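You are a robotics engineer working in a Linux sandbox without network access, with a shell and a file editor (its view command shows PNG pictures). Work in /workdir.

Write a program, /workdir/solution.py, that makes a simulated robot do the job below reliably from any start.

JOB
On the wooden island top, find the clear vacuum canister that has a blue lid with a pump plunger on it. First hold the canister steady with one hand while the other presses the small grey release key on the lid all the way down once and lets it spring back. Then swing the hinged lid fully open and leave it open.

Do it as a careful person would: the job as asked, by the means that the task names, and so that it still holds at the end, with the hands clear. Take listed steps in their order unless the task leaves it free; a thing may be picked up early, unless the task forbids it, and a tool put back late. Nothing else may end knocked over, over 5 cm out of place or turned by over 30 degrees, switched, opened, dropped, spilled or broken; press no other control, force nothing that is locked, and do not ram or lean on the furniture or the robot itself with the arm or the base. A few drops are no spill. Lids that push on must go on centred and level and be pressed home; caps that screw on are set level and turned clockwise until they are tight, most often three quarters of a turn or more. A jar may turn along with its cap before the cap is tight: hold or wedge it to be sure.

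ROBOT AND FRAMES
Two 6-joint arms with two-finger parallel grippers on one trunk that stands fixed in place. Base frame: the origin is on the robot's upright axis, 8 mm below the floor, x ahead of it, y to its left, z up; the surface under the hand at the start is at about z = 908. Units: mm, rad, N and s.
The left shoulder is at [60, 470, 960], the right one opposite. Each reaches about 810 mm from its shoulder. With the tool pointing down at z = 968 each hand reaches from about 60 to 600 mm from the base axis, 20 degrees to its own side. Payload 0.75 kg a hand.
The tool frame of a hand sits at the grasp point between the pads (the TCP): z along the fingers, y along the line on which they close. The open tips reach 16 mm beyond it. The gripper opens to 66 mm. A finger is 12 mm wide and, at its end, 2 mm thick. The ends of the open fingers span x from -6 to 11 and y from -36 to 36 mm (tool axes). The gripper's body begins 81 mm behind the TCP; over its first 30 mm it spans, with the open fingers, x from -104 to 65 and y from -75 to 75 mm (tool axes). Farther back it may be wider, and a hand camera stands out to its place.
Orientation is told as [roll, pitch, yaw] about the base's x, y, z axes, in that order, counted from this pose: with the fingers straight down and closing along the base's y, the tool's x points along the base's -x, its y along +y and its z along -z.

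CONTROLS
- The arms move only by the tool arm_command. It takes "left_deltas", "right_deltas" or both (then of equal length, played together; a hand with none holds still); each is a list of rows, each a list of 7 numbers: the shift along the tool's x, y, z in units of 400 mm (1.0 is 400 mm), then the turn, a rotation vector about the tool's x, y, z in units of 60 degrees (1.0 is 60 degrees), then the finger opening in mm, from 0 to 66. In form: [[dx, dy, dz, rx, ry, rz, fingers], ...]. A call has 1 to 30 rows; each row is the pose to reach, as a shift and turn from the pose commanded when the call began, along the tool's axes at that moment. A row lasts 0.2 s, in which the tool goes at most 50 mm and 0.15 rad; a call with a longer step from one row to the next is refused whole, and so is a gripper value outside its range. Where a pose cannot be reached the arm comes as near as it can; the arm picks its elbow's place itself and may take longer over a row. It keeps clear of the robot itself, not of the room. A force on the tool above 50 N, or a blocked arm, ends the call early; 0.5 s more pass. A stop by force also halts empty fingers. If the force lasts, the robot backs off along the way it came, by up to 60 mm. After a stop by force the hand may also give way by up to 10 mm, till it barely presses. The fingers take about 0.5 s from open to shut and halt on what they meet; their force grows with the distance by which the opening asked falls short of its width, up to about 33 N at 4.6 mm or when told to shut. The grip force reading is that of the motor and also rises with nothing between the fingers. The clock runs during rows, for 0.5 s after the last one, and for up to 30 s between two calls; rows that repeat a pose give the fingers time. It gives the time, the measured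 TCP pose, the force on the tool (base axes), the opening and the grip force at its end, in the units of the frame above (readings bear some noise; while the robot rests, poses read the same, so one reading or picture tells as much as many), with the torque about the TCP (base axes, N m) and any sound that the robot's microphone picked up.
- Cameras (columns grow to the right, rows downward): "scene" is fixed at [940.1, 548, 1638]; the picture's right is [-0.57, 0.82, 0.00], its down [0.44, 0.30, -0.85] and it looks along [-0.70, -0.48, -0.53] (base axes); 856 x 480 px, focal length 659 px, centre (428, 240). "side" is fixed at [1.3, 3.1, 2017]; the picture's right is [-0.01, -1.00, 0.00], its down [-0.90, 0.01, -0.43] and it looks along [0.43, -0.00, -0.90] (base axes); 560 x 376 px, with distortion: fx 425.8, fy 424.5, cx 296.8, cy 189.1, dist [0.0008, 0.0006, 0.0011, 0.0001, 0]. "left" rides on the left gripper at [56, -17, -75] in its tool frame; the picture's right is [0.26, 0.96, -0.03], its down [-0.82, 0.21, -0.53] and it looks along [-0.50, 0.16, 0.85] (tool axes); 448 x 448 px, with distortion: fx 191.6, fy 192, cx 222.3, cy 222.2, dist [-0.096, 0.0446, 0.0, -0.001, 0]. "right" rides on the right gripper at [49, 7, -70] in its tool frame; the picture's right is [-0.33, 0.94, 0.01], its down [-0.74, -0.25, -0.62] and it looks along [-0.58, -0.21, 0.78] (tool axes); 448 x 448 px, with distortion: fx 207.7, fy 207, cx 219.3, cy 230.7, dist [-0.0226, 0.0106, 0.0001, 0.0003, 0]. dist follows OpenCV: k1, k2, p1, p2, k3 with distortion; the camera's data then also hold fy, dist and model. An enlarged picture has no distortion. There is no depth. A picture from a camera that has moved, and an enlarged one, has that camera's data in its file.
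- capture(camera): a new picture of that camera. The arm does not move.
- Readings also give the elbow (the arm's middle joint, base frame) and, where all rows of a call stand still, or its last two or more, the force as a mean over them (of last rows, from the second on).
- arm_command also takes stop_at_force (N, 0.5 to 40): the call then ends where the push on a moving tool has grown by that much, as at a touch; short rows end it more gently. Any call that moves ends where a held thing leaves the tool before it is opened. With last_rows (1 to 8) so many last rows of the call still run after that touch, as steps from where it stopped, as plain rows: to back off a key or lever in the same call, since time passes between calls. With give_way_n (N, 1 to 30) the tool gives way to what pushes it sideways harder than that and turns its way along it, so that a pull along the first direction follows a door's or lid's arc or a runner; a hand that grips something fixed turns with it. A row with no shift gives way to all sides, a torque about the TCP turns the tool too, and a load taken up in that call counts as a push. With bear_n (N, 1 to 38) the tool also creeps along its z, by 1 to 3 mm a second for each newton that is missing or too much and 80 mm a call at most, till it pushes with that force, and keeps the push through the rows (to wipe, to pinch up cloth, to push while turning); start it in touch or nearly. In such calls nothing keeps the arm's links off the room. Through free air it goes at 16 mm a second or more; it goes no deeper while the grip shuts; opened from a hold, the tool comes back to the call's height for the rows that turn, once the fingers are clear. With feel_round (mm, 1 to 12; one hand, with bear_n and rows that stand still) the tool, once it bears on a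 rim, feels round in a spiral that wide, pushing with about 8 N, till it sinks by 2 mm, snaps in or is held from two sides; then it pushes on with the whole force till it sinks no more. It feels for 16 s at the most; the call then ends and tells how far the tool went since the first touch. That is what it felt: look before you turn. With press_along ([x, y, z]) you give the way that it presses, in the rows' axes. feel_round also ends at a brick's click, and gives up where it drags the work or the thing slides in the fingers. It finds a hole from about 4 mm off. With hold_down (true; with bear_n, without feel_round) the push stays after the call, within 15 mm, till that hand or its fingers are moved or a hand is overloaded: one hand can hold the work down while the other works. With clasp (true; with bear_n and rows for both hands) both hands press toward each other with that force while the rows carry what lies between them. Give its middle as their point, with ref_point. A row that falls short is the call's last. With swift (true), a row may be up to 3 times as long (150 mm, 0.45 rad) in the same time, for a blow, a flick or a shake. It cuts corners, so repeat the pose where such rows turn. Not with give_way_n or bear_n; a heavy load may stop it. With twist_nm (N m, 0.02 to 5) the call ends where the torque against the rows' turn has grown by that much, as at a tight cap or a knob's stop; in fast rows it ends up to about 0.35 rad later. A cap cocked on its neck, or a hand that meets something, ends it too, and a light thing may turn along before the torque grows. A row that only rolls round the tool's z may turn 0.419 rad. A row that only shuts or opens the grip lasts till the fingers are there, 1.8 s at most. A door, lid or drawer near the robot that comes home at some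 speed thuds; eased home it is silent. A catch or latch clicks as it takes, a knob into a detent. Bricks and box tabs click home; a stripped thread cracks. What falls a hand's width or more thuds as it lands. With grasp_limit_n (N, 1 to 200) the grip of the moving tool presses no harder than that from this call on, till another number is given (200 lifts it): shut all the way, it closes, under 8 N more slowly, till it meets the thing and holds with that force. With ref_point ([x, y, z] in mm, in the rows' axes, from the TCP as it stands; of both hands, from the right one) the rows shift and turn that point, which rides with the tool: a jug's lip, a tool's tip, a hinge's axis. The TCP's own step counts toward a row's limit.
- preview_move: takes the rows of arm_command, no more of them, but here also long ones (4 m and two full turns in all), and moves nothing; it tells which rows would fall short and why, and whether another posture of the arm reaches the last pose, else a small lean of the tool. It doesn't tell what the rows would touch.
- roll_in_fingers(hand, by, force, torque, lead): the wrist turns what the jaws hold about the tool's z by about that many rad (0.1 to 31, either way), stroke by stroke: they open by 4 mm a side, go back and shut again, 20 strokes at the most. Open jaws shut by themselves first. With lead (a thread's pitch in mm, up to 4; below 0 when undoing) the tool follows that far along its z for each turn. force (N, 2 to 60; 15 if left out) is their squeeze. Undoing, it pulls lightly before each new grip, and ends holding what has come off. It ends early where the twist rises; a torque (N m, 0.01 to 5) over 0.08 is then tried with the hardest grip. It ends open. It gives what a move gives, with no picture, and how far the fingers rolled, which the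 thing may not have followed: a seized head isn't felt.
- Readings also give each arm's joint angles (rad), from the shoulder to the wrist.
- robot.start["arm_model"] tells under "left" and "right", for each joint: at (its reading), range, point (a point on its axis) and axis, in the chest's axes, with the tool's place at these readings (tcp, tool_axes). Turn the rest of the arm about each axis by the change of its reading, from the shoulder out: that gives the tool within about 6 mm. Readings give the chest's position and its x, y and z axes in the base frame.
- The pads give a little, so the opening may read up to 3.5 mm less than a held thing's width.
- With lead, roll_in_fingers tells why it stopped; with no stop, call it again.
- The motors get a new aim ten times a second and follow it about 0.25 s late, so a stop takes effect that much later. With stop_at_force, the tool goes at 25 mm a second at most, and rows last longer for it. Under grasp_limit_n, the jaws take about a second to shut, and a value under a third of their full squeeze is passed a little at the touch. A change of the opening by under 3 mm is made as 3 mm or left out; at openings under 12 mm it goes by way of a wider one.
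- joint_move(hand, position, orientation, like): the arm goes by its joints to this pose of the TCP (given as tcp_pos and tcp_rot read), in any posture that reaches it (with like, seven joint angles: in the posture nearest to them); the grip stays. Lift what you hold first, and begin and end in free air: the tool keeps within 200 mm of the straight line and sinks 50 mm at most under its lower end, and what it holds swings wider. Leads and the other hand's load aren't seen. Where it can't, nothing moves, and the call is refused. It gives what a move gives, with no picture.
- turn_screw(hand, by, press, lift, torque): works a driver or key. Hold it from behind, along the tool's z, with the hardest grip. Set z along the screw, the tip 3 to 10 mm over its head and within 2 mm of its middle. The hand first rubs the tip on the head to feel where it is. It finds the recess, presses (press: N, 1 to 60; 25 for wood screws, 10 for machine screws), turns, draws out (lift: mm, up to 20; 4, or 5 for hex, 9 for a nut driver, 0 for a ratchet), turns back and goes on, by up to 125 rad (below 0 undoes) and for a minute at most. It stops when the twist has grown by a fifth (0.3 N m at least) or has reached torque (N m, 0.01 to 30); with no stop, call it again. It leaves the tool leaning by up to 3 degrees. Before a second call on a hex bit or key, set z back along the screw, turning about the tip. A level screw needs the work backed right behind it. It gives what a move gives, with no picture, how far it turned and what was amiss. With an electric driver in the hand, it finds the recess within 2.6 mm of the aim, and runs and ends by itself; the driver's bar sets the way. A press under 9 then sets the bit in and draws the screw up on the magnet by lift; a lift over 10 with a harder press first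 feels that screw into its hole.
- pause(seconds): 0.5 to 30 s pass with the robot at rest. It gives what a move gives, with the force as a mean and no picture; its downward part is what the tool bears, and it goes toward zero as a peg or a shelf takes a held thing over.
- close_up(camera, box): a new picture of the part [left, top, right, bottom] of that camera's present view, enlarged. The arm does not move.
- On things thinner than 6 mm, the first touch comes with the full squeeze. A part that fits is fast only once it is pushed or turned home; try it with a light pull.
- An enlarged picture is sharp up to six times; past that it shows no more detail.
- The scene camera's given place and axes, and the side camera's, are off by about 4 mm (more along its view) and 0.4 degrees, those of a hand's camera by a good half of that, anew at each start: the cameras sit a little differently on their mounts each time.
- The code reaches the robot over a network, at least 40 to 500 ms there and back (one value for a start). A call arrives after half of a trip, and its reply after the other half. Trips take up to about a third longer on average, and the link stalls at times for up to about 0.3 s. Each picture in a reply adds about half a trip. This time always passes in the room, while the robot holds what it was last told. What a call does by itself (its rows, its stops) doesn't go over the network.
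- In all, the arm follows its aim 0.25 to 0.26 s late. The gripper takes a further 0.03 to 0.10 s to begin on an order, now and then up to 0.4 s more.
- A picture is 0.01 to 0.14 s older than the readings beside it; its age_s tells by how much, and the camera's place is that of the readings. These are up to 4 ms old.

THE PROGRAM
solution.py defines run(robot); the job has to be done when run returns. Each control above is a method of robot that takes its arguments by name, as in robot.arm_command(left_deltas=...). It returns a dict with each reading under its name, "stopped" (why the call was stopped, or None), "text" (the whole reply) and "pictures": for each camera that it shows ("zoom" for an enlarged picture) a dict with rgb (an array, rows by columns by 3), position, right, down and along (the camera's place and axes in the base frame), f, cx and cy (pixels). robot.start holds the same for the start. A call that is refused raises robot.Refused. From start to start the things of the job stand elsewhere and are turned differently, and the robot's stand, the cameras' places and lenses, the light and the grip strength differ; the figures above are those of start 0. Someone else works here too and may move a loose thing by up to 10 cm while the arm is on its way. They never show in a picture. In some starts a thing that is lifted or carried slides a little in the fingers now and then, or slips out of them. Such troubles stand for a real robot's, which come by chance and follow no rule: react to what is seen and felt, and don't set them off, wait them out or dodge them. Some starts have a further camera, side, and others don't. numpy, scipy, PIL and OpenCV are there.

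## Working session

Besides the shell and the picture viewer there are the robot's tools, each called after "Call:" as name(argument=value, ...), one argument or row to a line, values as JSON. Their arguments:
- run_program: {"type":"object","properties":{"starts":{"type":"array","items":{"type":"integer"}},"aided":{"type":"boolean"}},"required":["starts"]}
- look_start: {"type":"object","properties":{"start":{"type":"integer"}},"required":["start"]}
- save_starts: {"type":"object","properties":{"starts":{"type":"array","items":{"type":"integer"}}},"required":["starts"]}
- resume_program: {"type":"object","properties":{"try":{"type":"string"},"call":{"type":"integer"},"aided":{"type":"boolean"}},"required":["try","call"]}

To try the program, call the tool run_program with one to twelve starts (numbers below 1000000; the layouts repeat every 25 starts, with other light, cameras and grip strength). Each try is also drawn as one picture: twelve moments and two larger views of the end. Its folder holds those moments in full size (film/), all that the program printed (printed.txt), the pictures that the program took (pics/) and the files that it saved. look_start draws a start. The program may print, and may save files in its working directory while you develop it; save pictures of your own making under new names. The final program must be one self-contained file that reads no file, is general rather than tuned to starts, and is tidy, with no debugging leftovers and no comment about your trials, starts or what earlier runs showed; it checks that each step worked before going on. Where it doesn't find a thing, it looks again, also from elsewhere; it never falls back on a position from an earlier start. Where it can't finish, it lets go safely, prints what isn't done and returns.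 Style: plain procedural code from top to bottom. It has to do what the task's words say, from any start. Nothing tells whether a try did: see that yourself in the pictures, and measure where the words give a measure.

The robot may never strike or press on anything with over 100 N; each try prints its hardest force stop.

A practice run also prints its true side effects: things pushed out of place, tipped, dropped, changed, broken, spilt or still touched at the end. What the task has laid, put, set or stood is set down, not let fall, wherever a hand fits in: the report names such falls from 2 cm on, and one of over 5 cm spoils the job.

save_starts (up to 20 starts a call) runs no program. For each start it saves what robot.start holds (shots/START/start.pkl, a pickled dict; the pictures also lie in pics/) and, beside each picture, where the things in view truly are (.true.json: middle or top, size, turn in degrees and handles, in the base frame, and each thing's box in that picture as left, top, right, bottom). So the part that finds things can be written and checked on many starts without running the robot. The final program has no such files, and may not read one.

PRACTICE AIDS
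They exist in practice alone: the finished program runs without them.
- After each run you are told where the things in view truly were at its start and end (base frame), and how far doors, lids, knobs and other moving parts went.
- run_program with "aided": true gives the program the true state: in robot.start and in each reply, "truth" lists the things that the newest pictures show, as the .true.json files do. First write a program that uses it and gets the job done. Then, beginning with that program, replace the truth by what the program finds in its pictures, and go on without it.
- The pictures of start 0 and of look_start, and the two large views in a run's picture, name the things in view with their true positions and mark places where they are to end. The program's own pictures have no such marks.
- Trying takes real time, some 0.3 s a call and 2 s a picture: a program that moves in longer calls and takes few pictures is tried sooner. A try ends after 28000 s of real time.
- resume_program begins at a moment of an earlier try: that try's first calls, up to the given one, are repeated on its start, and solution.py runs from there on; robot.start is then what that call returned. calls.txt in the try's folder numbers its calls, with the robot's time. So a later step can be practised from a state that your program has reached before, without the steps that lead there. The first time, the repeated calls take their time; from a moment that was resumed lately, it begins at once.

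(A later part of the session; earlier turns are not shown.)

```bash
cd /workdir && cat dev/main.py
```

```text
"""Hold the vacuum canister, press its release key once, then swing its lid fully open.

Lengths are in mm, angles in degrees and poses are 4 x 4 matrices. The canister's frame sits
under its middle on the table: x along the hinge, y toward the hinge, z up.
"""
from itertools import product

import cv2
import numpy as np
from numpy.linalg import inv, norm
from scipy.spatial.transform import Rotation

HANDS = ('left', 'right')
UPPER_ARM, FOREARM, WRIST_TO_TCP = 305.8, 300, 199.7
JOINT_SLACK = np.array([0.1, 0.55, 0.4, 0.25, 0.25, 0])
FINGERS_DOWN = np.diag([-1., 1., -1.])
TIP_X, TIP_Z, TIP_HALF_WIDTH = 3.5, 16, 5

TABLE_ABOUT = 905
LID_BOTTOM, LID_TOP, WALL_Y, LIP_Y = 80, 92, -65, -79
HINGE_AT = (0, 66.5, 86)
KEY_TOP = (50, -40, 97.5)
BARREL, ROD, KNOB = (15.7, 92, 152), (8, 152, 200), (19, 200, 210)  # radius, bottom, top
AJAR, FULLY_OPEN = 0.9, 100

HOLD_OPENING, WIDE = 56, 66
MOST_FORCE, FREE_LID_LOAD = 42, 2.8
TAP_STROKES = (80, 110, 149, 149)
OTHER, BLUE, HIDDEN = 0, 1, 2


def require(condition, trouble):
    if not condition:
        raise RuntimeError(trouble)


# ---------------------------------------------------------------- geometry

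def pose(rotation, position):
    matrix = np.eye(4)
    matrix[:3, :3], matrix[:3, 3] = rotation, position
    return matrix


def shift(x, y, z):
    return pose(np.eye(3), (x, y, z))


def turn(axes, angles):
    return pose(Rotation.from_euler(axes, angles, degrees=True).as_matrix(), 0)


def apply(matrix, points):
    return np.asarray(points, float) @ matrix[:3, :3].T + matrix[:3, 3]


def turn_between(a, b):
    return Rotation.from_matrix(a[:3, :3].T @ b[:3, :3]).as_rotvec(degrees=True)


def swung(angle):
    """The lid's pose in the canister's frame when it is open by this angle."""
    return shift(*HINGE_AT) @ turn('x', -angle) @ inv(shift(*HINGE_AT))


def lattice(xs, ys, zs):
    return np.array(list(product(xs, ys, zs)), float)


def drum(radius, *heights):
    return np.array([[radius * np.cos(a), radius * np.sin(a), z] for a in np.arange(24) * np.pi / 12 for z in heights])


def rounded(points, radius):
    ball = lattice(*[np.linspace(-1, 1, 5)] * 3)
    ball = ball[np.abs(ball).max(1) == 1]
    return (points[:, None] + radius * ball / norm(ball, axis=1, keepdims=True)).reshape(-1, 3)


LID_PARTS = {
    'plate': (rounded(lattice((-71, 71), (-75, 61), (84, 88)), 4), BLUE),
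    'key': (lattice((39, 61), (-49, -31), (93, 97.3)), OTHER),
    'barrel': (drum(*BARREL), OTHER),
    'rod': (drum(*ROD), HIDDEN),
    'knob': (np.vstack([drum(*np.add(KNOB, bevel)) for bevel in ((0, 2.5, -2.5), (-2, 0, 0))]), BLUE),
}

# Finger roots, rail, the two camera housings and the wrist, in the tool frame.
HAND_BODY = np.vstack([
    lattice((-27, 0, 31), np.linspace(-54, 54, 7), (-50,)),
    lattice((-26, -4, 18), np.linspace(-75, 75, 9), (-72, -97)),
    lattice((45, 66), (-26, 0, 26), (-66, -90)),
    lattice((-110, -85, -60), (-22, 0, 22), (-95, -135)),
    lattice((-35, -8, 20), (-26, 0, 26), np.linspace(-110, -210, 5)),
])


# ---------------------------------------------------------------- pictures

def prepare(picture):
    """The picture as an ideal pinhole view, with maps of its absolute and relative blueness."""
    view = dict(picture)
    rgb = picture['rgb']
    view['seen'] = np.ones(rgb.shape[:2], np.uint8)
    if picture.get('dist') is not None:
        f, cx, cy = picture['f'], picture['cx'], picture['cy']
        lens = np.array([[f, 0, cx], [0, picture.get('fy', f), cy], [0, 0, 1]])
        ideal = np.array([[f, 0, cx], [0, f, cy], [0, 0, 1]])
        maps = cv2.initUndistortRectifyMap(lens, np.float64(picture['dist']), None, ideal, rgb.shape[1::-1], cv2.CV_32F)
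        rgb = cv2.remap(rgb, *maps, cv2.INTER_LINEAR, borderMode=cv2.BORDER_REPLICATE)
        view['seen'] = cv2.remap(view['seen'], *maps, cv2.INTER_NEAREST)
    red, green, blue = cv2.split(cv2.GaussianBlur(np.float32(rgb), (0, 0), 0.8))
    view['rgb'] = rgb
    view['tint'] = blue - 0.7 * red - 0.3 * green
    view['hue'] = view['tint'] / (blue + 25)
    return view


def blue_mask(view, level):
    return np.clip((view['hue'] - float(level)) / 0.08 + 0.5, 0, 1)


def project(view, points):
    rays = np.asarray(points) - view['position']
    depth = np.maximum(rays @ view['along'], 3)
    return np.stack([view['cx'] + view['f'] * (rays @ view['right']) / depth,
                     view['cy'] + view['f'] * (rays @ view['down']) / depth], -1)


def sample(image, pixels, how=cv2.INTER_LINEAR, outside=0):
    grid = np.float32(pixels).reshape(len(pixels), -1, 2)
    return cv2.remap(image, grid, None, how, borderValue=outside).reshape(pixels.shape[:-1])


def paint(image, pixels, value):
    cv2.fillPoly(image, [np.int32(np.clip(pixels, -8000, 8000) * 8)], value, shift=3)


def outline(eye, cloud, spacing=2.5):
    """Evenly spaced points round the silhouette of a convex cloud."""
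    rays = cloud - eye
    axes = np.linalg.svd(rays.mean(0)[None])[2]
    flat = rays @ axes[1:].T / np.maximum(np.abs(rays @ axes[0]), 1)[:, None]
    ring = cloud[cv2.convexHull(np.float32(flat * 1000), returnPoints=False)[:, 0]]
    ring = np.vstack([ring, ring[0]])
    along = np.r_[0, np.cumsum(norm(np.diff(ring, axis=0), axis=1))]
    stops = np.arange(0, along[-1], spacing)
    return np.column_stack([np.interp(stops, along, column) for column in ring.T])


def hide_fingers(view, tool, opening):
    """Mark the part of a hand's own picture that its fingers cover."""
    inner = opening / 2
    blade = np.vstack([lattice((-4, 10), (inner - 2, inner + 4), (18,)),
                       lattice((-25, 25), (inner, inner + 26), (-38,))])
    root = lattice((-27, 33), (inner, inner + 28), (-38, -62))
    for side, cloud in product((-1, 1), (blade, root)):
        paint(view['seen'], project(view, outline(view['position'], apply(tool, cloud * [1, side, 1]))), 0)


def expect(view, lid):
    """How the lid would look at this pose: where it is blue, and points and outward normals on that area's border."""
    eye = apply(inv(lid), view['position'])
    names = sorted(LID_PARTS, key=lambda name: -norm(LID_PARTS[name][0].mean(0) - eye))
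    names.remove('plate')
    names.insert(0 if eye[2] > LID_TOP else len(names), 'plate')
    labels = np.zeros(view['seen'].shape, np.uint8)
    points, normals = [], []
    for name in names:
        cloud, label = LID_PARTS[name]
        ring = outline(eye, cloud, 3 if name == 'plate' else 2)
        pixels = project(view, apply(lid, ring))
        paint(labels, pixels, label)
        tangent = np.roll(pixels, -1, 0) - np.roll(pixels, 1, 0)
        points.append(ring)
        normals.append(tangent[:, ::-1] * [1, -1] / (norm(tangent, axis=1, keepdims=True) + 1e-9))
    labels[view['seen'] == 0] = HIDDEN
    points, normals = np.vstack(points), np.vstack(normals)
    pixels = project(view, apply(lid, points))
    before, after = (sample(labels, pixels + d * normals, cv2.INTER_NEAREST, HIDDEN).astype(int) for d in (-2, 2))
    border = before + after == BLUE
    return labels == BLUE, points[border], (normals * (before - after)[:, None])[border]


def border_offsets(view, image, least_drop, pixels, normals, reach):
    """How far along each normal the blue really ends, and whether it does so clearly."""
    half = max(2, reach // 3)
    steps = np.arange(-reach - half, reach + half + 1)
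    lines = pixels[:, None] + steps[None, :, None] * normals[:, None]
    drop = cv2.filter2D(sample(image, lines), -1, np.r_[np.ones(half), 0, -np.ones(half)][None] / half)
    drop *= cv2.erode(sample(view['seen'], lines, cv2.INTER_NEAREST), np.ones((1, 2 * half + 1)))
    drop = drop[:, half:-half]
    best = np.argmax(drop[:, 1:-1] * (1 - 0.4 * (steps[half + 1:-half - 1] / reach) ** 2), 1) + 1
    low, top, high = (drop[np.arange(len(best)), best + d] for d in (-1, 0, 1))
    fraction = np.clip((high - low) / np.maximum(2 * (2 * top - low - high), 1e-6), -1, 1)
    return best - reach + fraction, (top > least_drop) & (low > 0) & (high > 0)


def nudge(centre, amounts):
    return centre @ pose(Rotation.from_rotvec(amounts[3:], degrees=True).as_matrix(), amounts[:3]) @ inv(centre)


def fit_lid(view, guess, centre, spread):
    """Shift and turn the guess about a centre, by about the spread, till its blue borders lie on the picture's.

    Gives the pose and the share of the borders that match.
    """
    area, points, _ = expect(view, guess)
    if len(points) < 40:
        return guess, 0
    blue = blue_mask(view, np.clip(0.45 * np.percentile(view['hue'][area], 65) - 0.02, 0, 0.2))
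    amounts = np.zeros(6)
    for reach in (40, 30, 20, 14, 9, 6, 4, 4, 4):
        lid = nudge(centre, amounts) @ guess
        area, points, normals = expect(view, lid)
        if len(points) < 40:
            return guess, 0
        pixels = project(view, apply(lid, points))
        image, least_drop = (blue, 0.3) if reach > 6 else (view['tint'], 6)
        offsets, clear = border_offsets(view, image, least_drop, pixels, normals, reach)
        moved = [project(view, apply(nudge(centre, amounts + d) @ guess, points)) for d in np.eye(6) * 0.01]
        slopes = ((moved - pixels) * normals).sum(2).T / 0.01
        firmness = (0.8 * reach / np.array(spread)) ** 2
        step = np.zeros(6)
        for width in np.geomspace(reach, reach / 6, 8):
            weighted = slopes.T * clear / (1 + ((offsets - slopes @ step) / width) ** 2) ** 2
            step = np.linalg.solve(weighted @ slopes + np.diag(firmness), weighted @ offsets - firmness * amounts)
        amounts += step
    slack = np.clip(view['f'] / norm(apply(lid, points) - view['position'], axis=1), 1.3, 3)
    matching = np.mean(clear & (np.abs(offsets - slopes @ step) < slack))
    return nudge(centre, amounts) @ guess, matching * min(1, blue[area].mean() / 0.7)


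def blue_squares(view):
    """The likeliest poses of a lid-sized blue square over the work top."""
    cell = 5
    grid = np.stack(np.meshgrid(np.arange(150, 850, cell), np.arange(-550, 550, cell), [TABLE_ABOUT + LID_TOP]), -1)
    grid = grid[:, :, 0]
    plan = sample((blue_mask(view, 0) + blue_mask(view, 0.14)) * view['seen'] / 2, project(view, grid))
    across, ahead = np.mgrid[-135:136:cell, -135:136:cell]
    yaws = np.arange(0, 90, 7.5)
    matches = []
    for c, s in zip(np.cos(np.radians(yaws)), np.sin(np.radians(yaws))):
        size = np.maximum(np.abs(c * ahead + s * across), np.abs(c * across - s * ahead))
        inside, around = size < 73, (size > 78) & (size < 98)
        matches.append(cv2.filter2D(plan, -1, inside / inside.sum() - around / around.sum()))
    match, yaw = np.max(matches, 0), yaws[np.argmax(matches, 0)]
    squares = []
    while len(squares) < 3 and match.max() > 0.25:
        best = np.unravel_index(match.argmax(), match.shape)
        squares.append(shift(*grid[best][:2], TABLE_ABOUT) @ turn('z', yaw[best]))
        match[norm(grid - grid[best], axis=2) < 120] = 0
    return squares


# ---------------------------------------------------------------- looking

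def look(rig, camera):
    view = prepare(rig['robot'].capture(camera=camera)['pictures'][camera])
    if camera in HANDS:
        hide_fingers(view, reading(rig, camera), rig['now'][camera + '_opening'])
    return view


def look_closely(rig, camera, point, radius):
    """An enlarged view from a fixed camera of what lies round a point."""
    whole = rig['robot'].start['pictures'][camera]
    size = np.array(whole['rgb'].shape[1::-1])
    half = np.minimum(whole['f'] * radius / norm(point - whole['position']) * size / size[1], size / 2)
    middle = np.clip(project(whole, point), half, size - half)
    box = [int(edge) for edge in (*(middle - half), *(middle + half))]
    return prepare(rig['robot'].close_up(camera=camera, box=box)['pictures']['zoom'])


def search(rig, camera):
    """The shut canister's pose as one camera sees it, and how well it matches."""
    whole = look(rig, camera)
    best = (None, 0)
    for square in blue_squares(whole):
        if camera in HANDS:
            view, spread = whole, (30, 30, 30, 5, 5, 10)
        else:
            view, spread = look_closely(rig, camera, apply(square, (0, 0, 115)), 140), (20, 20, 20, 0.4, 0.4, 10)
        fits = [fit_lid(view, square @ turn('z', quarter) @ shift(0, 7, 0), square @ shift(0, 0, LID_TOP), spread)
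                for quarter in (0, 90, 180, 270)]
        best = max(fits + [best], key=lambda fit: fit[1])
        if best[1] > 0.6:
            break
    return best


def upright(lid):
    """The pose of the canister standing level under a lid, and the lid's opening angle."""
    canister = shift(*apply(lid, HINGE_AT)) @ turn('z', np.degrees(np.arctan2(lid[1, 0], lid[0, 0])))
    return canister @ inv(shift(*HINGE_AT)), -turn_between(canister, lid)[0]


def spot(rig, cameras):
    """The shut canister's pose from whichever of these cameras sees it best, or None."""
    lid, match = max((search(rig, camera) for camera in cameras), key=lambda fit: fit[1])
    return upright(lid)[0] if match > 0.6 else None


def sight(rig, hand, lid):
    """Learn from a hand's own picture of the lid how far the hand truly is from its reading."""
    view, tool = look(rig, hand), reading(rig, hand)
    fits = []
    for offset in sorted(lattice(*[(0, -20, 20)] * 3), key=norm):
        fits.append(fit_lid(view, shift(*offset) @ tool @ inv(actual(rig, hand)) @ lid, tool, (8, 8, 8, 4, 4, 4)))
        if fits[-1][1] > 0.75:
            break
    seen, match = max(fits, key=lambda fit: fit[1])
    require(match > 0.55, f'the {hand} hand does not see the lid where it was')
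    rig['error'][hand] = inv(tool) @ lid @ inv(seen) @ tool


def measure_lid(rig, canister, angles, least_match):
    """The canister's pose and the lid's angle by the fixed cameras, starting from these angles; None if unclear."""
    fits = []
    for camera in rig['fixed']:
        view = look_closely(rig, camera, apply(canister, (0, 60, 130)), 190)
        fits += [fit_lid(view, canister @ swung(angle), canister @ shift(*HINGE_AT), (15, 15, 10, 15, 0.4, 6))
                 for angle in angles]
    lid, match = max(fits, key=lambda fit: fit[1])
    return upright(lid) if match > least_match else None


# ---------------------------------------------------------------- arm kinematics

def wrist_frame(waist, shoulder, elbow):
    """The forearm's frame at the wrist, seen from the shoulder."""
    return turn('ZY', (waist, -shoulder)) @ shift(UPPER_ARM, 0, 0) @ turn('y', 90 + elbow) @ shift(0, 0, FOREARM)


def posture(rig, hand, tool):
    """Waist, shoulder, elbow, forearm roll, wrist bend and tool spin for a tool pose, with the elbow up."""
    x, y, z = apply(tool, (0, 0, -WRIST_TO_TCP)) - rig['shoulder'][hand]
    elbow = np.arccos(np.clip((norm((x, y, z)) ** 2 - UPPER_ARM ** 2 - FOREARM ** 2) / (2 * UPPER_ARM * FOREARM), -1, 1))
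    shoulder = np.arctan2(z, np.hypot(x, y)) + np.arctan2(np.sin(elbow), UPPER_ARM / FOREARM + np.cos(elbow))
    arm = np.degrees((np.arctan2(y, x), shoulder, elbow))
< truncated lines 342-461 >
...   rough = sorted(((cost + awkwardness(rig, hand, canister, tool), tool) for cost, tool in poses), key=lambda c: c[0])
    return sorted(((cost + awkwardness(rig, hand, canister, stand_off(tool))
                    + 2 * blindness(rig, hand, stand_off(tool)) + blindness(rig, hand, shift(0, 0, 15) @ tool), tool)
                   for cost, tool in rough[:50]), key=lambda c: c[0])[:15]


def plan_release(rig, canister):
    """Which hand holds and which presses, and their tool poses in the canister's frame."""
    plans = []
    for holder, presser in (HANDS, HANDS[::-1]):
        for (hold_cost, hold), (press_cost, press) in product(ranked(rig, holder, canister, hold_poses()),
                                                              ranked(rig, presser, canister, press_poses())):
            swept = np.vstack([apply(press, HAND_BODY), apply(stand_off(press), HAND_BODY)])
            gap = norm(swept[:, None] - apply(hold, HAND_BODY), axis=2).min()
            plans.append((hold_cost + press_cost + over(gap, 90, 50), holder, hold, presser, press))
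    return min(plans, key=lambda plan: plan[0])


def plan_tap(rig, canister):
    """Which hand taps the lip, and its tool pose in the canister's frame."""
    return min(((*ranked(rig, hand, canister, tap_poses())[0], hand) for hand in HANDS), key=lambda plan: plan[0])


def plan_lift(rig, canister, angle):
    """Which hand swings the lid open from this angle, and the way it does so."""
    plans = []
    for hand, (cost, way) in product(HANDS, lift_ways()):
        first = lift_pose(way, angle)
        cost += awkwardness(rig, hand, canister, shift(0, -15, -14) @ first, angle)
        if cost < 10:
            cost += (awkwardness(rig, hand, canister, stand_off(first), angle)
                     + 3 * blindness(rig, hand, inv(swung(angle)) @ stand_off(first)))
        plans.append((cost, hand, way))
    whole = []
    for (cost, hand, way), levelling, swivel in product(sorted(plans)[:30], (-15, 0, 15), (-20, 0, 20)):
        way = (*way[:4], levelling, swivel)
        swing = max(awkwardness(rig, hand, canister, lift_pose(way, later), later) for later in (25, 50, 75, 106))
        whole.append((cost + 2 * swing + over(abs(swivel) + abs(levelling), 0, 70), hand, way))
    return min(whole)


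# ---------------------------------------------------------------- moving

def send(rig, hand, steps, grasp_limit_n=200, swift=False):
    """One arm call. The steps are poses relative to the one last commanded."""
    rows = [[*map(float, step[:3, 3] / 400), *map(float, turn_between(np.eye(4), step) / 60), rig['opening'][hand]]
            for step in steps]
    rig['now'] = rig['robot'].arm_command(**{hand + '_deltas': rows}, grasp_limit_n=grasp_limit_n, swift=swift)
    rig['clicked'] |= 'click' in str(rig['now'].get('heard'))
    require(not rig['now']['stopped'], rig['now']['stopped'])


def subdivide(poses, stride):
    """The same path in straight steps that are no longer than the stride and turn less than a row may."""
    path = poses[:1]
    for start, goal in zip(poses, poses[1:]):
        travel, twist = goal[:3, 3] - start[:3, 3], turn_between(start, goal)
        count = int(max(norm(travel) / stride, norm(twist) / 7.5)) + 1
        path += [pose(start[:3, :3] @ Rotation.from_rotvec(twist * share, degrees=True).as_matrix(),
                      start[:3, 3] + travel * share) for share in np.arange(1, count + 1) / count]
    return path


def follow(rig, hand, waypoints, stride):
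    """Take the tool through true poses. Friction makes each joint trail its command, so the command leads it."""
    path = subdivide([actual(rig, hand), *waypoints], stride)
    joints = [posture(rig, hand, tool @ inv(rig['error'][hand])) for tool in path]
    commands = [tool_at(rig, hand, joints[0] + rig['lead'][hand])]
    for before, after in zip(joints, joints[1:]):
        rig['lead'][hand] = np.clip(rig['lead'][hand] + 8 * (after - before), -JOINT_SLACK, JOINT_SLACK)
        commands.append(tool_at(rig, hand, after + rig['lead'][hand]))
    commands = subdivide(commands, stride + 8)
    for first in range(0, len(commands) - 1, 30):
        send(rig, hand, [inv(commands[first]) @ command for command in commands[first + 1:first + 31]])


def miss(rig, hand, goal):
    return goal[:3, 3] - actual(rig, hand)[:3, 3]


def move_by(rig, hand, travel):
    """Shift the tool along the base axes; gives how far it really went."""
    before = actual(rig, hand)
    follow(rig, hand, [shift(*travel) @ before], 5)
    return -miss(rig, hand, before)


def settle(rig, hand, goal, within=2.5):
    """Go to a true pose and correct till the tool is there."""
    for _ in range(8):
        follow(rig, hand, [goal], 12)
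        if norm(miss(rig, hand, goal)) < within:
            return
    require(norm(miss(rig, hand, goal)) < 3 * within, f'the {hand} hand cannot get to its place')


def rise(rig, hand, height, step):
    """Raise the command in steps till the tool itself has risen by this much."""
    for _ in range(120 // step):
        height -= move_by(rig, hand, (0, 0, step))[2]
        if height < 0:
            break


def lower(rig, hand, goal):
    """Lower a hand in small steps to a true pose, or till it bears lightly on something before that."""
    lag = -6
    for _ in range(40):
        off = miss(rig, hand, goal)
        if lag > 7 or off[2] > 0:
            break
        went = move_by(rig, hand, (*np.clip(off[:2], -3, 3) * (lag < 1.5), -3))
        lag = max(0, lag + 2 + went[2])
    if off[2] <= 0:
        rig['bearing'].add(hand)


def touch_down(rig, hand, goal):
    """Lower a hand onto a true pose till it bears lightly on what is there."""
    lower(rig, hand, shift(0, 0, -8) @ goal)
    require(hand in rig['bearing'] and miss(rig, hand, goal)[2] > -8,
            f'the {hand} hand did not feel the lid where it should be')


def bear_down(rig, hand, depth, till_click=False):
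    """Press harder by lowering the command up to this far; gives how far it was lowered."""
    lowered = 0
    while lowered < depth and norm(rig['now'][hand + '_ft_force']) < MOST_FORCE and not (till_click and rig['clicked']):
        move_by(rig, hand, (0, 0, -4))
        lowered += 4
    return lowered


def swing_arm(rig, hand, goal):
    """Go to a far pose joint by joint, turning at the waist while the arm is drawn in and high."""
    start, end = posture(rig, hand, actual(rig, hand)), posture(rig, hand, goal)
    outer, inner = sorted((start, end), key=lambda joints: joints[1])
    corner = np.r_[outer[0], 0.75 * inner[1:3] + 0.25 * outer[1:3], (inner[3:] + outer[3:]) / 2]
    legs = np.vstack([np.linspace(start, corner, 7)[1:], np.linspace(corner, end, 7)[1:]])
    follow(rig, hand, [tool_at(rig, hand, joints) for joints in legs], 40)


def come_near(rig, hand, opening, lid, tool, near):
    """Bring a hand to a pose near its working pose, correcting it by its own camera on the way."""
    rig['opening'][hand] = opening
    rig['out'].append(hand)
    swing_arm(rig, hand, stand_off(tool))
    settle(rig, hand, stand_off(tool), 10)
    for _ in range(2):
        sight(rig, hand, lid)
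        settle(rig, hand, near)


def clear_hands(rig):
    """Let go and take the hands back to where they started, the last one out first."""
    for hand in rig['out'][::-1]:
        if hand in rig['bearing']:
            rise(rig, hand, 8, 20)
            rig['bearing'].remove(hand)
        back = actual(rig, hand) @ shift(0, 0, -30)
        follow(rig, hand, [back, shift(0, 0, 45) @ back @ shift(0, 0, -35)], 20)
        rig['error'][hand] = np.eye(4)
        swing_arm(rig, hand, rig['home'][hand])
        rig['out'].remove(hand)


# ---------------------------------------------------------------- the job

def locate(rig, last):
    """The canister's pose and the lid's angle. Looks where it last stood, then all over, then from either hand."""
    seen = last is not None and measure_lid(rig, last, np.linspace(0, FULLY_OPEN, 4), 0.65)
    if seen:
        return seen
    canister = spot(rig, rig['fixed'])
    for hand, side in zip(HANDS, (1, -1)):
        if canister is None:
            rig['out'].append(hand)
            swing_arm(rig, hand, shift(0, -200 * side, 40) @ rig['home'][hand] @ turn('ZY', (40 * side, -15)))
            canister = spot(rig, [hand])
            clear_hands(rig)
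    require(canister is not None, 'the canister is nowhere to be seen')
    return measure_lid(rig, canister, (0,), 0.5) or (canister, 0)


def take_hold(rig, hand, canister, tool):
    """Bear on the lid with one finger and close the other on the canister's wall."""
    come_near(rig, hand, HOLD_OPENING, canister, tool, shift(0, 0, 14) @ tool)
    touch_down(rig, hand, tool)
    rig['opening'][hand] = 0
    send(rig, hand, [np.eye(4)] * 8, grasp_limit_n=9)
    rig['opening'][hand] = WIDE
    require(rig['now'][hand + '_opening'] > 20, f'the {hand} hand has no hold of the canister')


def press_key(rig, hand, tool):
    """Press the key down to its stop. It clicks half way, so the push is doubled from there."""
    rig['clicked'] = False
    touch_down(rig, hand, tool)
    depth = bear_down(rig, hand, 70, till_click=True)
    require(rig['clicked'], 'the release key did not click')
    rig['released'] = True
    bear_down(rig, hand, depth + 16)


def release(rig, canister):
    """Hold the canister with one hand and press the key with the other."""
    _, holder, hold, presser, press = plan_release(rig, canister)
    take_hold(rig, holder, canister, canister @ hold)
    come_near(rig, presser, 0, canister, canister @ press, canister @ shift(0, 0, 18) @ press)
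    require(rig['now'][holder + '_opening'] > 20, f'the {holder} hand has lost its hold of the canister')
    press_key(rig, presser, canister @ press)


def reach_under_lip(rig, hand, canister, angle, tool):
    """Set the lower finger a little under the pose, in the canister's frame, at which it carries the lip."""
    come_near(rig, hand, WIDE, canister @ swung(angle), canister @ tool, canister @ shift(0, -30, -5) @ tool)
    settle(rig, hand, canister @ shift(*apply(turn('x', -angle), (0, -7, -14))) @ tool, 4)


def set_lip_down(rig, hand, canister, tool):
    """Lower the finger till it is free of the lip, then draw it out."""
    lower(rig, hand, canister @ shift(0, -2, -10) @ tool)
    if hand not in rig['bearing']:
        move_by(rig, hand, -20 * canister[:3, 1])


def weigh_lip(rig, hand, tool):
    """Raise the lip a little; gives how much more the hand then bears than it did on its way up to it."""
    free, laden = [], []
    for _ in range(30):
        rising = move_by(rig, hand, (0, 0, 3))[2] > 1.5
        height, load = -miss(rig, hand, tool)[2], -rig['now'][hand + '_ft_force'][2]
        if rising and height < -4:
            free.append(load)
        if rising and height > 5:
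            laden.append(load)
        if len(laden) == 2:
            break
    require(free and laden, f'the {hand} hand could not feel the weight of the lid')
    return np.mean(laden) - np.median(free[-5:])


def tap_lip(rig, canister, stroke):
    """Free a stiff catch by a short, quick tap under the lip, which the canister is too heavy to follow."""
    _, tool, hand = plan_tap(rig, canister)
    reach_under_lip(rig, hand, canister, 0, tool)
    settle(rig, hand, canister @ shift(0, -1, 0) @ run_up(tool))
    move_by(rig, hand, (0, 0, 2))
    before = reading(rig, hand)
    send(rig, hand, [inv(before) @ shift(0, 0, z) @ before for z in (stroke, 72 - 0.3 * stroke)], swift=True)
    rig['lead'][hand] *= -1
    set_lip_down(rig, hand, canister, tool)


def carry_lip(rig, hand, canister, way, angle):
    """Carry the lip round the hinge to the lid's stop, checking on the way that the lid keeps up."""
    lag = 0
    for aim in (25, 90, FULLY_OPEN + 2):
        if aim + lag > angle:
            arc = np.linspace(angle, aim + lag, int((aim + lag - angle) / 3) + 2)
            follow(rig, hand, [canister @ lift_pose(way, wider) for wider in arc], 9)
            seen = aim < FULLY_OPEN and measure_lid(rig, canister, (angle, aim), 0.6)
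            angle = aim + lag
            lag = angle - seen[1] if seen else 3
            require(lag < 14, 'the lid has slipped off the finger')
    follow(rig, hand, [canister @ lift_pose(way, 85)], 12)


def swing_open(rig, canister, angle):
    """Swing the lid open by its lip. Sets it down again, and gives False, if the canister comes up with it."""
    _, hand, way = plan_lift(rig, canister, angle)
    tool = lift_pose(way, angle)
    reach_under_lip(rig, hand, canister, angle, tool)
    if angle < AJAR:
        settle(rig, hand, canister @ shift(0, 0, -24) @ tool)
        if weigh_lip(rig, hand, canister @ tool) > FREE_LID_LOAD:
            set_lip_down(rig, hand, canister, tool)
            return False
        angle = 6
    else:
        settle(rig, hand, canister @ lift_pose(way, angle - 3))
    carry_lip(rig, hand, canister, way, angle)
    return True


def set_up(robot):
    """What the program keeps track of: the newest readings, and each hand's aim, error and fixed data."""
    start = robot.start
    rig = {'robot': robot, 'now': start, 'clicked': False, 'released': False, 'out': [], 'bearing': set(),
           'fixed': [camera for camera in ('scene', 'side') if camera in start['pictures']],
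           'opening': {}, 'error': {}, 'lead': {}, 'shoulder': {}, 'home': {}, 'eyes': {}}
    for hand in HANDS:
        rig['opening'][hand], rig['error'][hand], rig['lead'][hand] = WIDE, np.eye(4), np.zeros(6)
        rig['home'][hand] = reading(rig, hand)
        rig['shoulder'][hand] = np.add(start['chest position'], start['arm_model'][hand]['point'][1])
        view = prepare(start['pictures'][hand])
        hide_fingers(view, reading(rig, hand), 30)
        rig['eyes'][hand] = view, reading(rig, hand)
    return rig


def run(robot):
    rig = set_up(robot)
    canister, strokes = None, []
    for _ in range(14):
        try:
            clear_hands(rig)
            canister, angle = locate(rig, canister)
            if not rig['released']:
                release(rig, canister)
            elif angle > FULLY_OPEN - 2.5:
                print(f'Done: the key was pressed and the lid stands open by {angle:.0f} degrees.')
                return
            elif angle < AJAR and strokes:
                tap_lip(rig, canister, strokes.pop(0))
            elif not swing_open(rig, canister, angle):
                print('The catch is stiff, so the lip gets a tap.')
                strokes = list(TAP_STROKES)
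        except (RuntimeError, robot.Refused) as trouble:
            print(f'Starting this step again: {trouble}')
    try:
        clear_hands(rig)
    except (RuntimeError, robot.Refused) as trouble:
        print(f'The hands are not clear: {trouble}')
    print('Not done: the lid was not seen fully open.' if rig['released'] else
          'Not done: the key is not pressed and the lid is not open.')
```

```bash
cd /workdir && cat dev/trace.py dev/ed.py dev/tr.sh; ls runs | tail -20
```

```text
# ---- development tracing
import pickle, sys
np.set_printoptions(suppress=True, linewidth=250)
_L = []; _V = []; _S = {}
def _log(*a): _L.append(' '.join(map(str, a)))
_send = send
def send(rig, hand, steps, **o):
    try: return _send(rig, hand, steps, **o)
    finally:
        r = rig['now']; t = {x['name']: x for x in r.get('truth') or []}; c = t.get('vacuum canister', {})
        f = sys._getframe(1); names = []
        while f and f.f_code.co_name != 'run': names.append(f.f_code.co_name); f = f.f_back
        tips = ''
        if t: _S['true'] = ('true', t.get('vacuum canister lid', {}).get('now'), c.get('centre'), c.get('yaw'), c.get('tilt'))
        if 'can' in _S:
            w = r[hand + '_opening'] / 2
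            P = apply(inv(_S['can']) @ actual(rig, hand), [[TIP_X, w, 16], [TIP_X, -w, 16]]); P = P[np.argsort(P[:, 2])]
            tips = ' '.join(str(np.round(p, 1)) for p in (P if w > 2 else P[:1]))
        ex = {k: r[k] for k in r if not any(s in k for s in ('tcp_', 'ft_force', 'mean force', 'gripper_force', 'torque', 'opening', 'joint', 'elbow', 'chest', 'clock', 'text', 'truth', 'pictures')) and r[k]}
        _log(r['clock'], hand[0], '<'.join(n[:6] for n in [n for n in names if n not in ('follow', 'move_by', 'g')][:2]), len(steps), tips, 'F', np.round(r[hand + '_ft_force']).astype(int), 'op', r[hand + '_opening'], r[hand + '_gripper_force'],
             *(['key', t.get('vacuum release key', {}).get('now'), 'lid', t.get('vacuum canister lid', {}).get('now'), c.get('centre'), c.get('yaw'), c.get('tilt')] if t else []), ex or '')
_fit = fit_lid
def fit_lid(view, guess, centre, spread):
    out = _fit(view, guess, centre, spread)
    if _V and _V[-1]['id'] is view:
        if out[1] > _V[-1]['score']: _V[-1].update(lid=out[0], score=out[1], guess=guess, centre=centre)
    else:
        if _V: _V[-1]['id'] = None
        _V.append(dict(id=view, view={k: v for k, v in view.items() if k not in ('tint', 'hue')}, lid=out[0], score=out[1], guess=guess, centre=centre, spread=spread, line=len(_L)))
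    return out
_sight = sight
def sight(rig, hand, lid, *a):
    try: _sight(rig, hand, lid, *a)
    finally:
        E = rig['error'][hand]
        _log('  sight', hand, len(_V) - 1, round(_V[-1]['score'], 2), 'E', np.round(reading(rig, hand)[:3, :3] @ E[:3, 3], 1), np.round(turn_between(np.eye(4), E), 1))
def _wrap(name):
    f = globals()[name]
    def g(*a, **k):
        out = f(*a, **k)
        show = lambda o: (np.round(o[:3, 3], 1), round(float(np.degrees(np.arctan2(o[1, 0], o[0, 0]))), 1)) if getattr(o, 'shape', 0) == (4, 4) else round(float(o), 2) if isinstance(o, float) else o
        _log('##', name, [show(o) for o in out] if isinstance(out, tuple) else show(out), [round(float(v['score']), 2) for v in _V[-2:]], _S.get('true', ''))
        if name.startswith('plan'): _S['can'] = a[1]
        return out
    globals()[name] = g
for _n in ('spot', 'plan_release', 'plan_tap', 'plan_lift', 'measure_lid', 'weigh_lip'): _wrap(_n)
_run = run
def run(robot):
    if 'scene' not in robot.start['pictures'] or 'left' not in robot.start['pictures']:
        for c in ('scene', 'side', 'left', 'right'): robot.start['pictures'].update(robot.capture(camera=c)['pictures'])
    robot.start.setdefault('arm_model', {'left': {'point': [0, [60, 470, 0]]}, 'right': {'point': [0, [60, -470, 0]]}})
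    try: _run(robot)
    finally:
        open('trace.txt', 'w').write('\n'.join(_L) + '\n')
        if _V: _V[-1]['id'] = None
        pickle.dump(_V, open('fits.pkl', 'wb'))
import re
s=open('dev/main.py').read()
def put(name,new):
    global s
    m=re.search(r'^def '+name+r'\(.*?(?=^def |^# -----|\Z)',s,re.S|re.M); s=s[:m.start()]+(new.strip('\n')+'\n\n\n' if new else '')+s[m.end():]
def rep(a,b):
    global s
    assert s.count(a)==1,(s.count(a),a)
    s=s.replace(a,b)
def save():
    open('dev/main.py','w').write(s.rstrip('\n')+'\n')
    open('solution.py','w').write(s.rstrip('\n')+'\n'+open('dev/trace.py').read())
#!/bin/bash
sed 's/key -\?0.0 //; s/op 6[56].[0-9] [0-9.]* //; s/array//g; s/\.0\([],]\)/\1/g; s/lid -\?0.0 //' $1/trace.txt | tr -s ' ' | cut -c1-${2:-150}
018_start12
018_start14
018_start15
018_start33
019_start11
019_start15
020_start12
020_start14
020_start15
020_start18
021_start16
021_start19
021_start20
021_start22
021_start23
021_start24
021_start26
021_start39
021_start43
021_start46
```

```bash
cd /workdir && sed -n 338,465p dev/main.py
```

```text
    elbow = np.arccos(np.clip((norm((x, y, z)) ** 2 - UPPER_ARM ** 2 - FOREARM ** 2) / (2 * UPPER_ARM * FOREARM), -1, 1))
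    shoulder = np.arctan2(z, np.hypot(x, y)) + np.arctan2(np.sin(elbow), UPPER_ARM / FOREARM + np.cos(elbow))
    arm = np.degrees((np.arctan2(y, x), shoulder, elbow))
    wrist = wrist_frame(*arm)[:3, :3].T @ tool[:3, :3]
    angles = (np.arctan2(wrist[1, 2], wrist[0, 2]), np.arccos(np.clip(wrist[2, 2], -1, 1)),
              np.arctan2(wrist[2, 1], -wrist[2, 0]))
    return np.r_[arm, np.degrees(angles)]


def tool_at(rig, hand, joints):
    return shift(*rig['shoulder'][hand]) @ wrist_frame(*joints[:3]) @ turn('ZYZ', joints[3:]) @ shift(0, 0, WRIST_TO_TCP)


def reading(rig, hand):
    rotation = Rotation.from_euler('xyz', rig['now'][hand + '_tcp_rot']).as_matrix()
    return pose(rotation @ FINGERS_DOWN, rig['now'][hand + '_tcp_pos'])


def actual(rig, hand):
    return reading(rig, hand) @ rig['error'][hand]


# ---------------------------------------------------------------- planning

def over(value, easy, limit):
    """A cost that begins past the easy value, is 1 at the limit and soars beyond it."""
    share = max(0, (value - easy) / (limit - easy))
    return share ** 2 + 30 * max(0, share - 1)


def box_distance(points, low, high):
    outside = np.maximum(low - points, points - high)
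    return norm(np.maximum(outside, 0), axis=1) + np.minimum(outside.max(1), 0)


def crowding(tool, angle=0):
    """The cost of the hand's nearness to the table and the canister, for a tool pose in the canister's frame."""
    body = apply(tool, HAND_BODY)
    by_lid = apply(inv(swung(angle)), body)
    by_pump = np.column_stack([norm(by_lid[:, :2], axis=1), by_lid[:, 2]])
    gaps = [body[:, 2] - 8,
            box_distance(body, (-75, WALL_Y, 0), (75, 65, LID_BOTTOM)),
            box_distance(by_lid, (-75, LIP_Y, LID_BOTTOM), (75, 65, LID_TOP))]
    gaps += [box_distance(by_pump, (-radius, low), (radius, high)) for radius, low, high in (BARREL, ROD, KNOB)]
    return over(np.min(gaps), 30, 12)


def awkwardness(rig, hand, canister, tool, angle=0):
    """The cost of a tool pose in the canister's frame: joint limits, a straight wrist and tight spots."""
    _, _, elbow, roll, bend, spin = posture(rig, hand, canister @ tool)
    beyond = apply(canister @ tool, HAND_BODY)[:, 0].max() - canister[0, 3]
    return (over(elbow, 64, 26) + over(bend, 38, 17) + over(bend, 70, 112)
            + over(abs(roll), 70, 150) + over(abs(spin), 100, 155) + crowding(tool, angle) + over(beyond, 0, 170))


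def blindness(rig, hand, tool):
    """The share of the lid's landmarks that the hand's camera misses from a tool pose in the canister's frame."""
    view, mount = rig['eyes'][hand]
    marks = np.vstack([lattice((-75, 0, 75), (LIP_Y, 0, 65), (LID_TOP,)), KEY_TOP, (0, 0, 205)])
    return 1 - sample(view['seen'], project(view, apply(mount @ inv(tool), marks)), cv2.INTER_NEAREST).mean()


def stand_off(tool):
    return shift(0, 0, 45) @ tool @ shift(0, 0, -65)


def astride(slope, lean, flip, opening):
    """A tool pose with the lower fingertip at the origin, pointing along y, the jaws square to an edge along x."""
    return (turn('x', -90 - slope) @ turn('y', lean) @ shift(0, -opening / 2, 0) @ turn('z', flip)
            @ shift(-TIP_X, 0, -TIP_Z))


def hold_poses():
    """Poses with one fingertip on the lid and the other just off the canister's wall, each with its own cost."""
    for (side, wall), along, slope, lean, flip in product(((180, 65), (90, 75), (-90, 75)), (-42, -20, 20, 42),
                                                          (35, 45, 55), range(-45, 46, 15), (0, 180)):
        height = LID_TOP - HOLD_OPENING * np.cos(np.radians(slope))
        tool = turn('z', side) @ shift(along, -wall - 7, height) @ astride(slope, lean, flip, HOLD_OPENING)
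        to_key = norm(apply(tool, (0, 0, TIP_Z))[:2] - KEY_TOP[:2])
        yield over(abs(lean), 0, 60) + over(abs(slope - 50), 0, 30) + over(to_key, 100, 60), tool


def press_poses():
    """Poses with the lowest corner of the shut fingertips on the key, each with its own cost."""
    for heading, dip, spin in product(range(0, 360, 10), (35, 45, 55, 65), range(-90, 91, 20)):
        tool = turn('ZYZ', (heading, 90 + dip, spin))
        corner = TIP_X + TIP_HALF_WIDTH * np.clip(-tool[2, 0] / 0.2, -1, 1)
        yield 1.3 * over(dip, 75, 35), shift(*KEY_TOP) @ tool @ shift(-corner, 0, -TIP_Z)


def lift_ways():
    """The ways to set the lower finger under the lid's lip, each with its own cost."""
    for along, slope, lean, flip in product((-45, 0, 45), (15, 25, 35), range(-60, 61, 15), (0, 180)):
        yield over(abs(lean), 10, 65) + over(slope, 20, 40) + over(abs(along), 0, 90), (along, slope, lean, flip, 0, 0)


def lift_pose(way, angle):
    """The tool pose in the canister's frame at which the lower finger carries the lid's lip at this angle."""
    along, slope, lean, flip, levelling, swivel = way
    share = np.clip(angle / FULLY_OPEN, 0, 1)
    tucked = (WALL_Y - LIP_Y - 1.5 - TIP_HALF_WIDTH * abs(np.sin(np.radians(lean)))) / np.cos(np.radians(slope))
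    depth = np.interp(angle, (30, 70), (tucked, 26))
    slope -= levelling * share
    lip = apply(swung(angle), (along, LIP_Y, LID_BOTTOM))
    tip = lip + apply(turn('x', -max(slope, angle)), (0, depth, 0))
    return shift(*tip) @ astride(slope, lean + swivel * share, flip, WIDE)


def run_up(tool):
    """The pose from which a tap on the lip starts: as low as the upper finger allows."""
    upper_tip = apply(tool, lattice((TIP_X,), (-WIDE / 2, WIDE / 2), (TIP_Z,)))[:, 2].max()
    return shift(0, 0, LID_TOP + 3 - upper_tip) @ tool


def tap_poses():
    """Poses under the shut lid's lip with room for a run-up, each with its own cost."""
    for cost, way in lift_ways():
        yield 2 * cost + crowding(run_up(lift_pose(way, 0))), lift_pose(way, 0)


def ranked(rig, hand, canister, poses):
    """The poses that suit a hand best, cheapest first."""
    rough = sorted(((cost + awkwardness(rig, hand, canister, tool), tool) for cost, tool in poses), key=lambda c: c[0])
    return sorted(((cost + awkwardness(rig, hand, canister, stand_off(tool))
                    + 2 * blindness(rig, hand, stand_off(tool)) + blindness(rig, hand, shift(0, 0, 15) @ tool), tool)
                   for cost, tool in rough[:50]), key=lambda c: c[0])[:15]
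```

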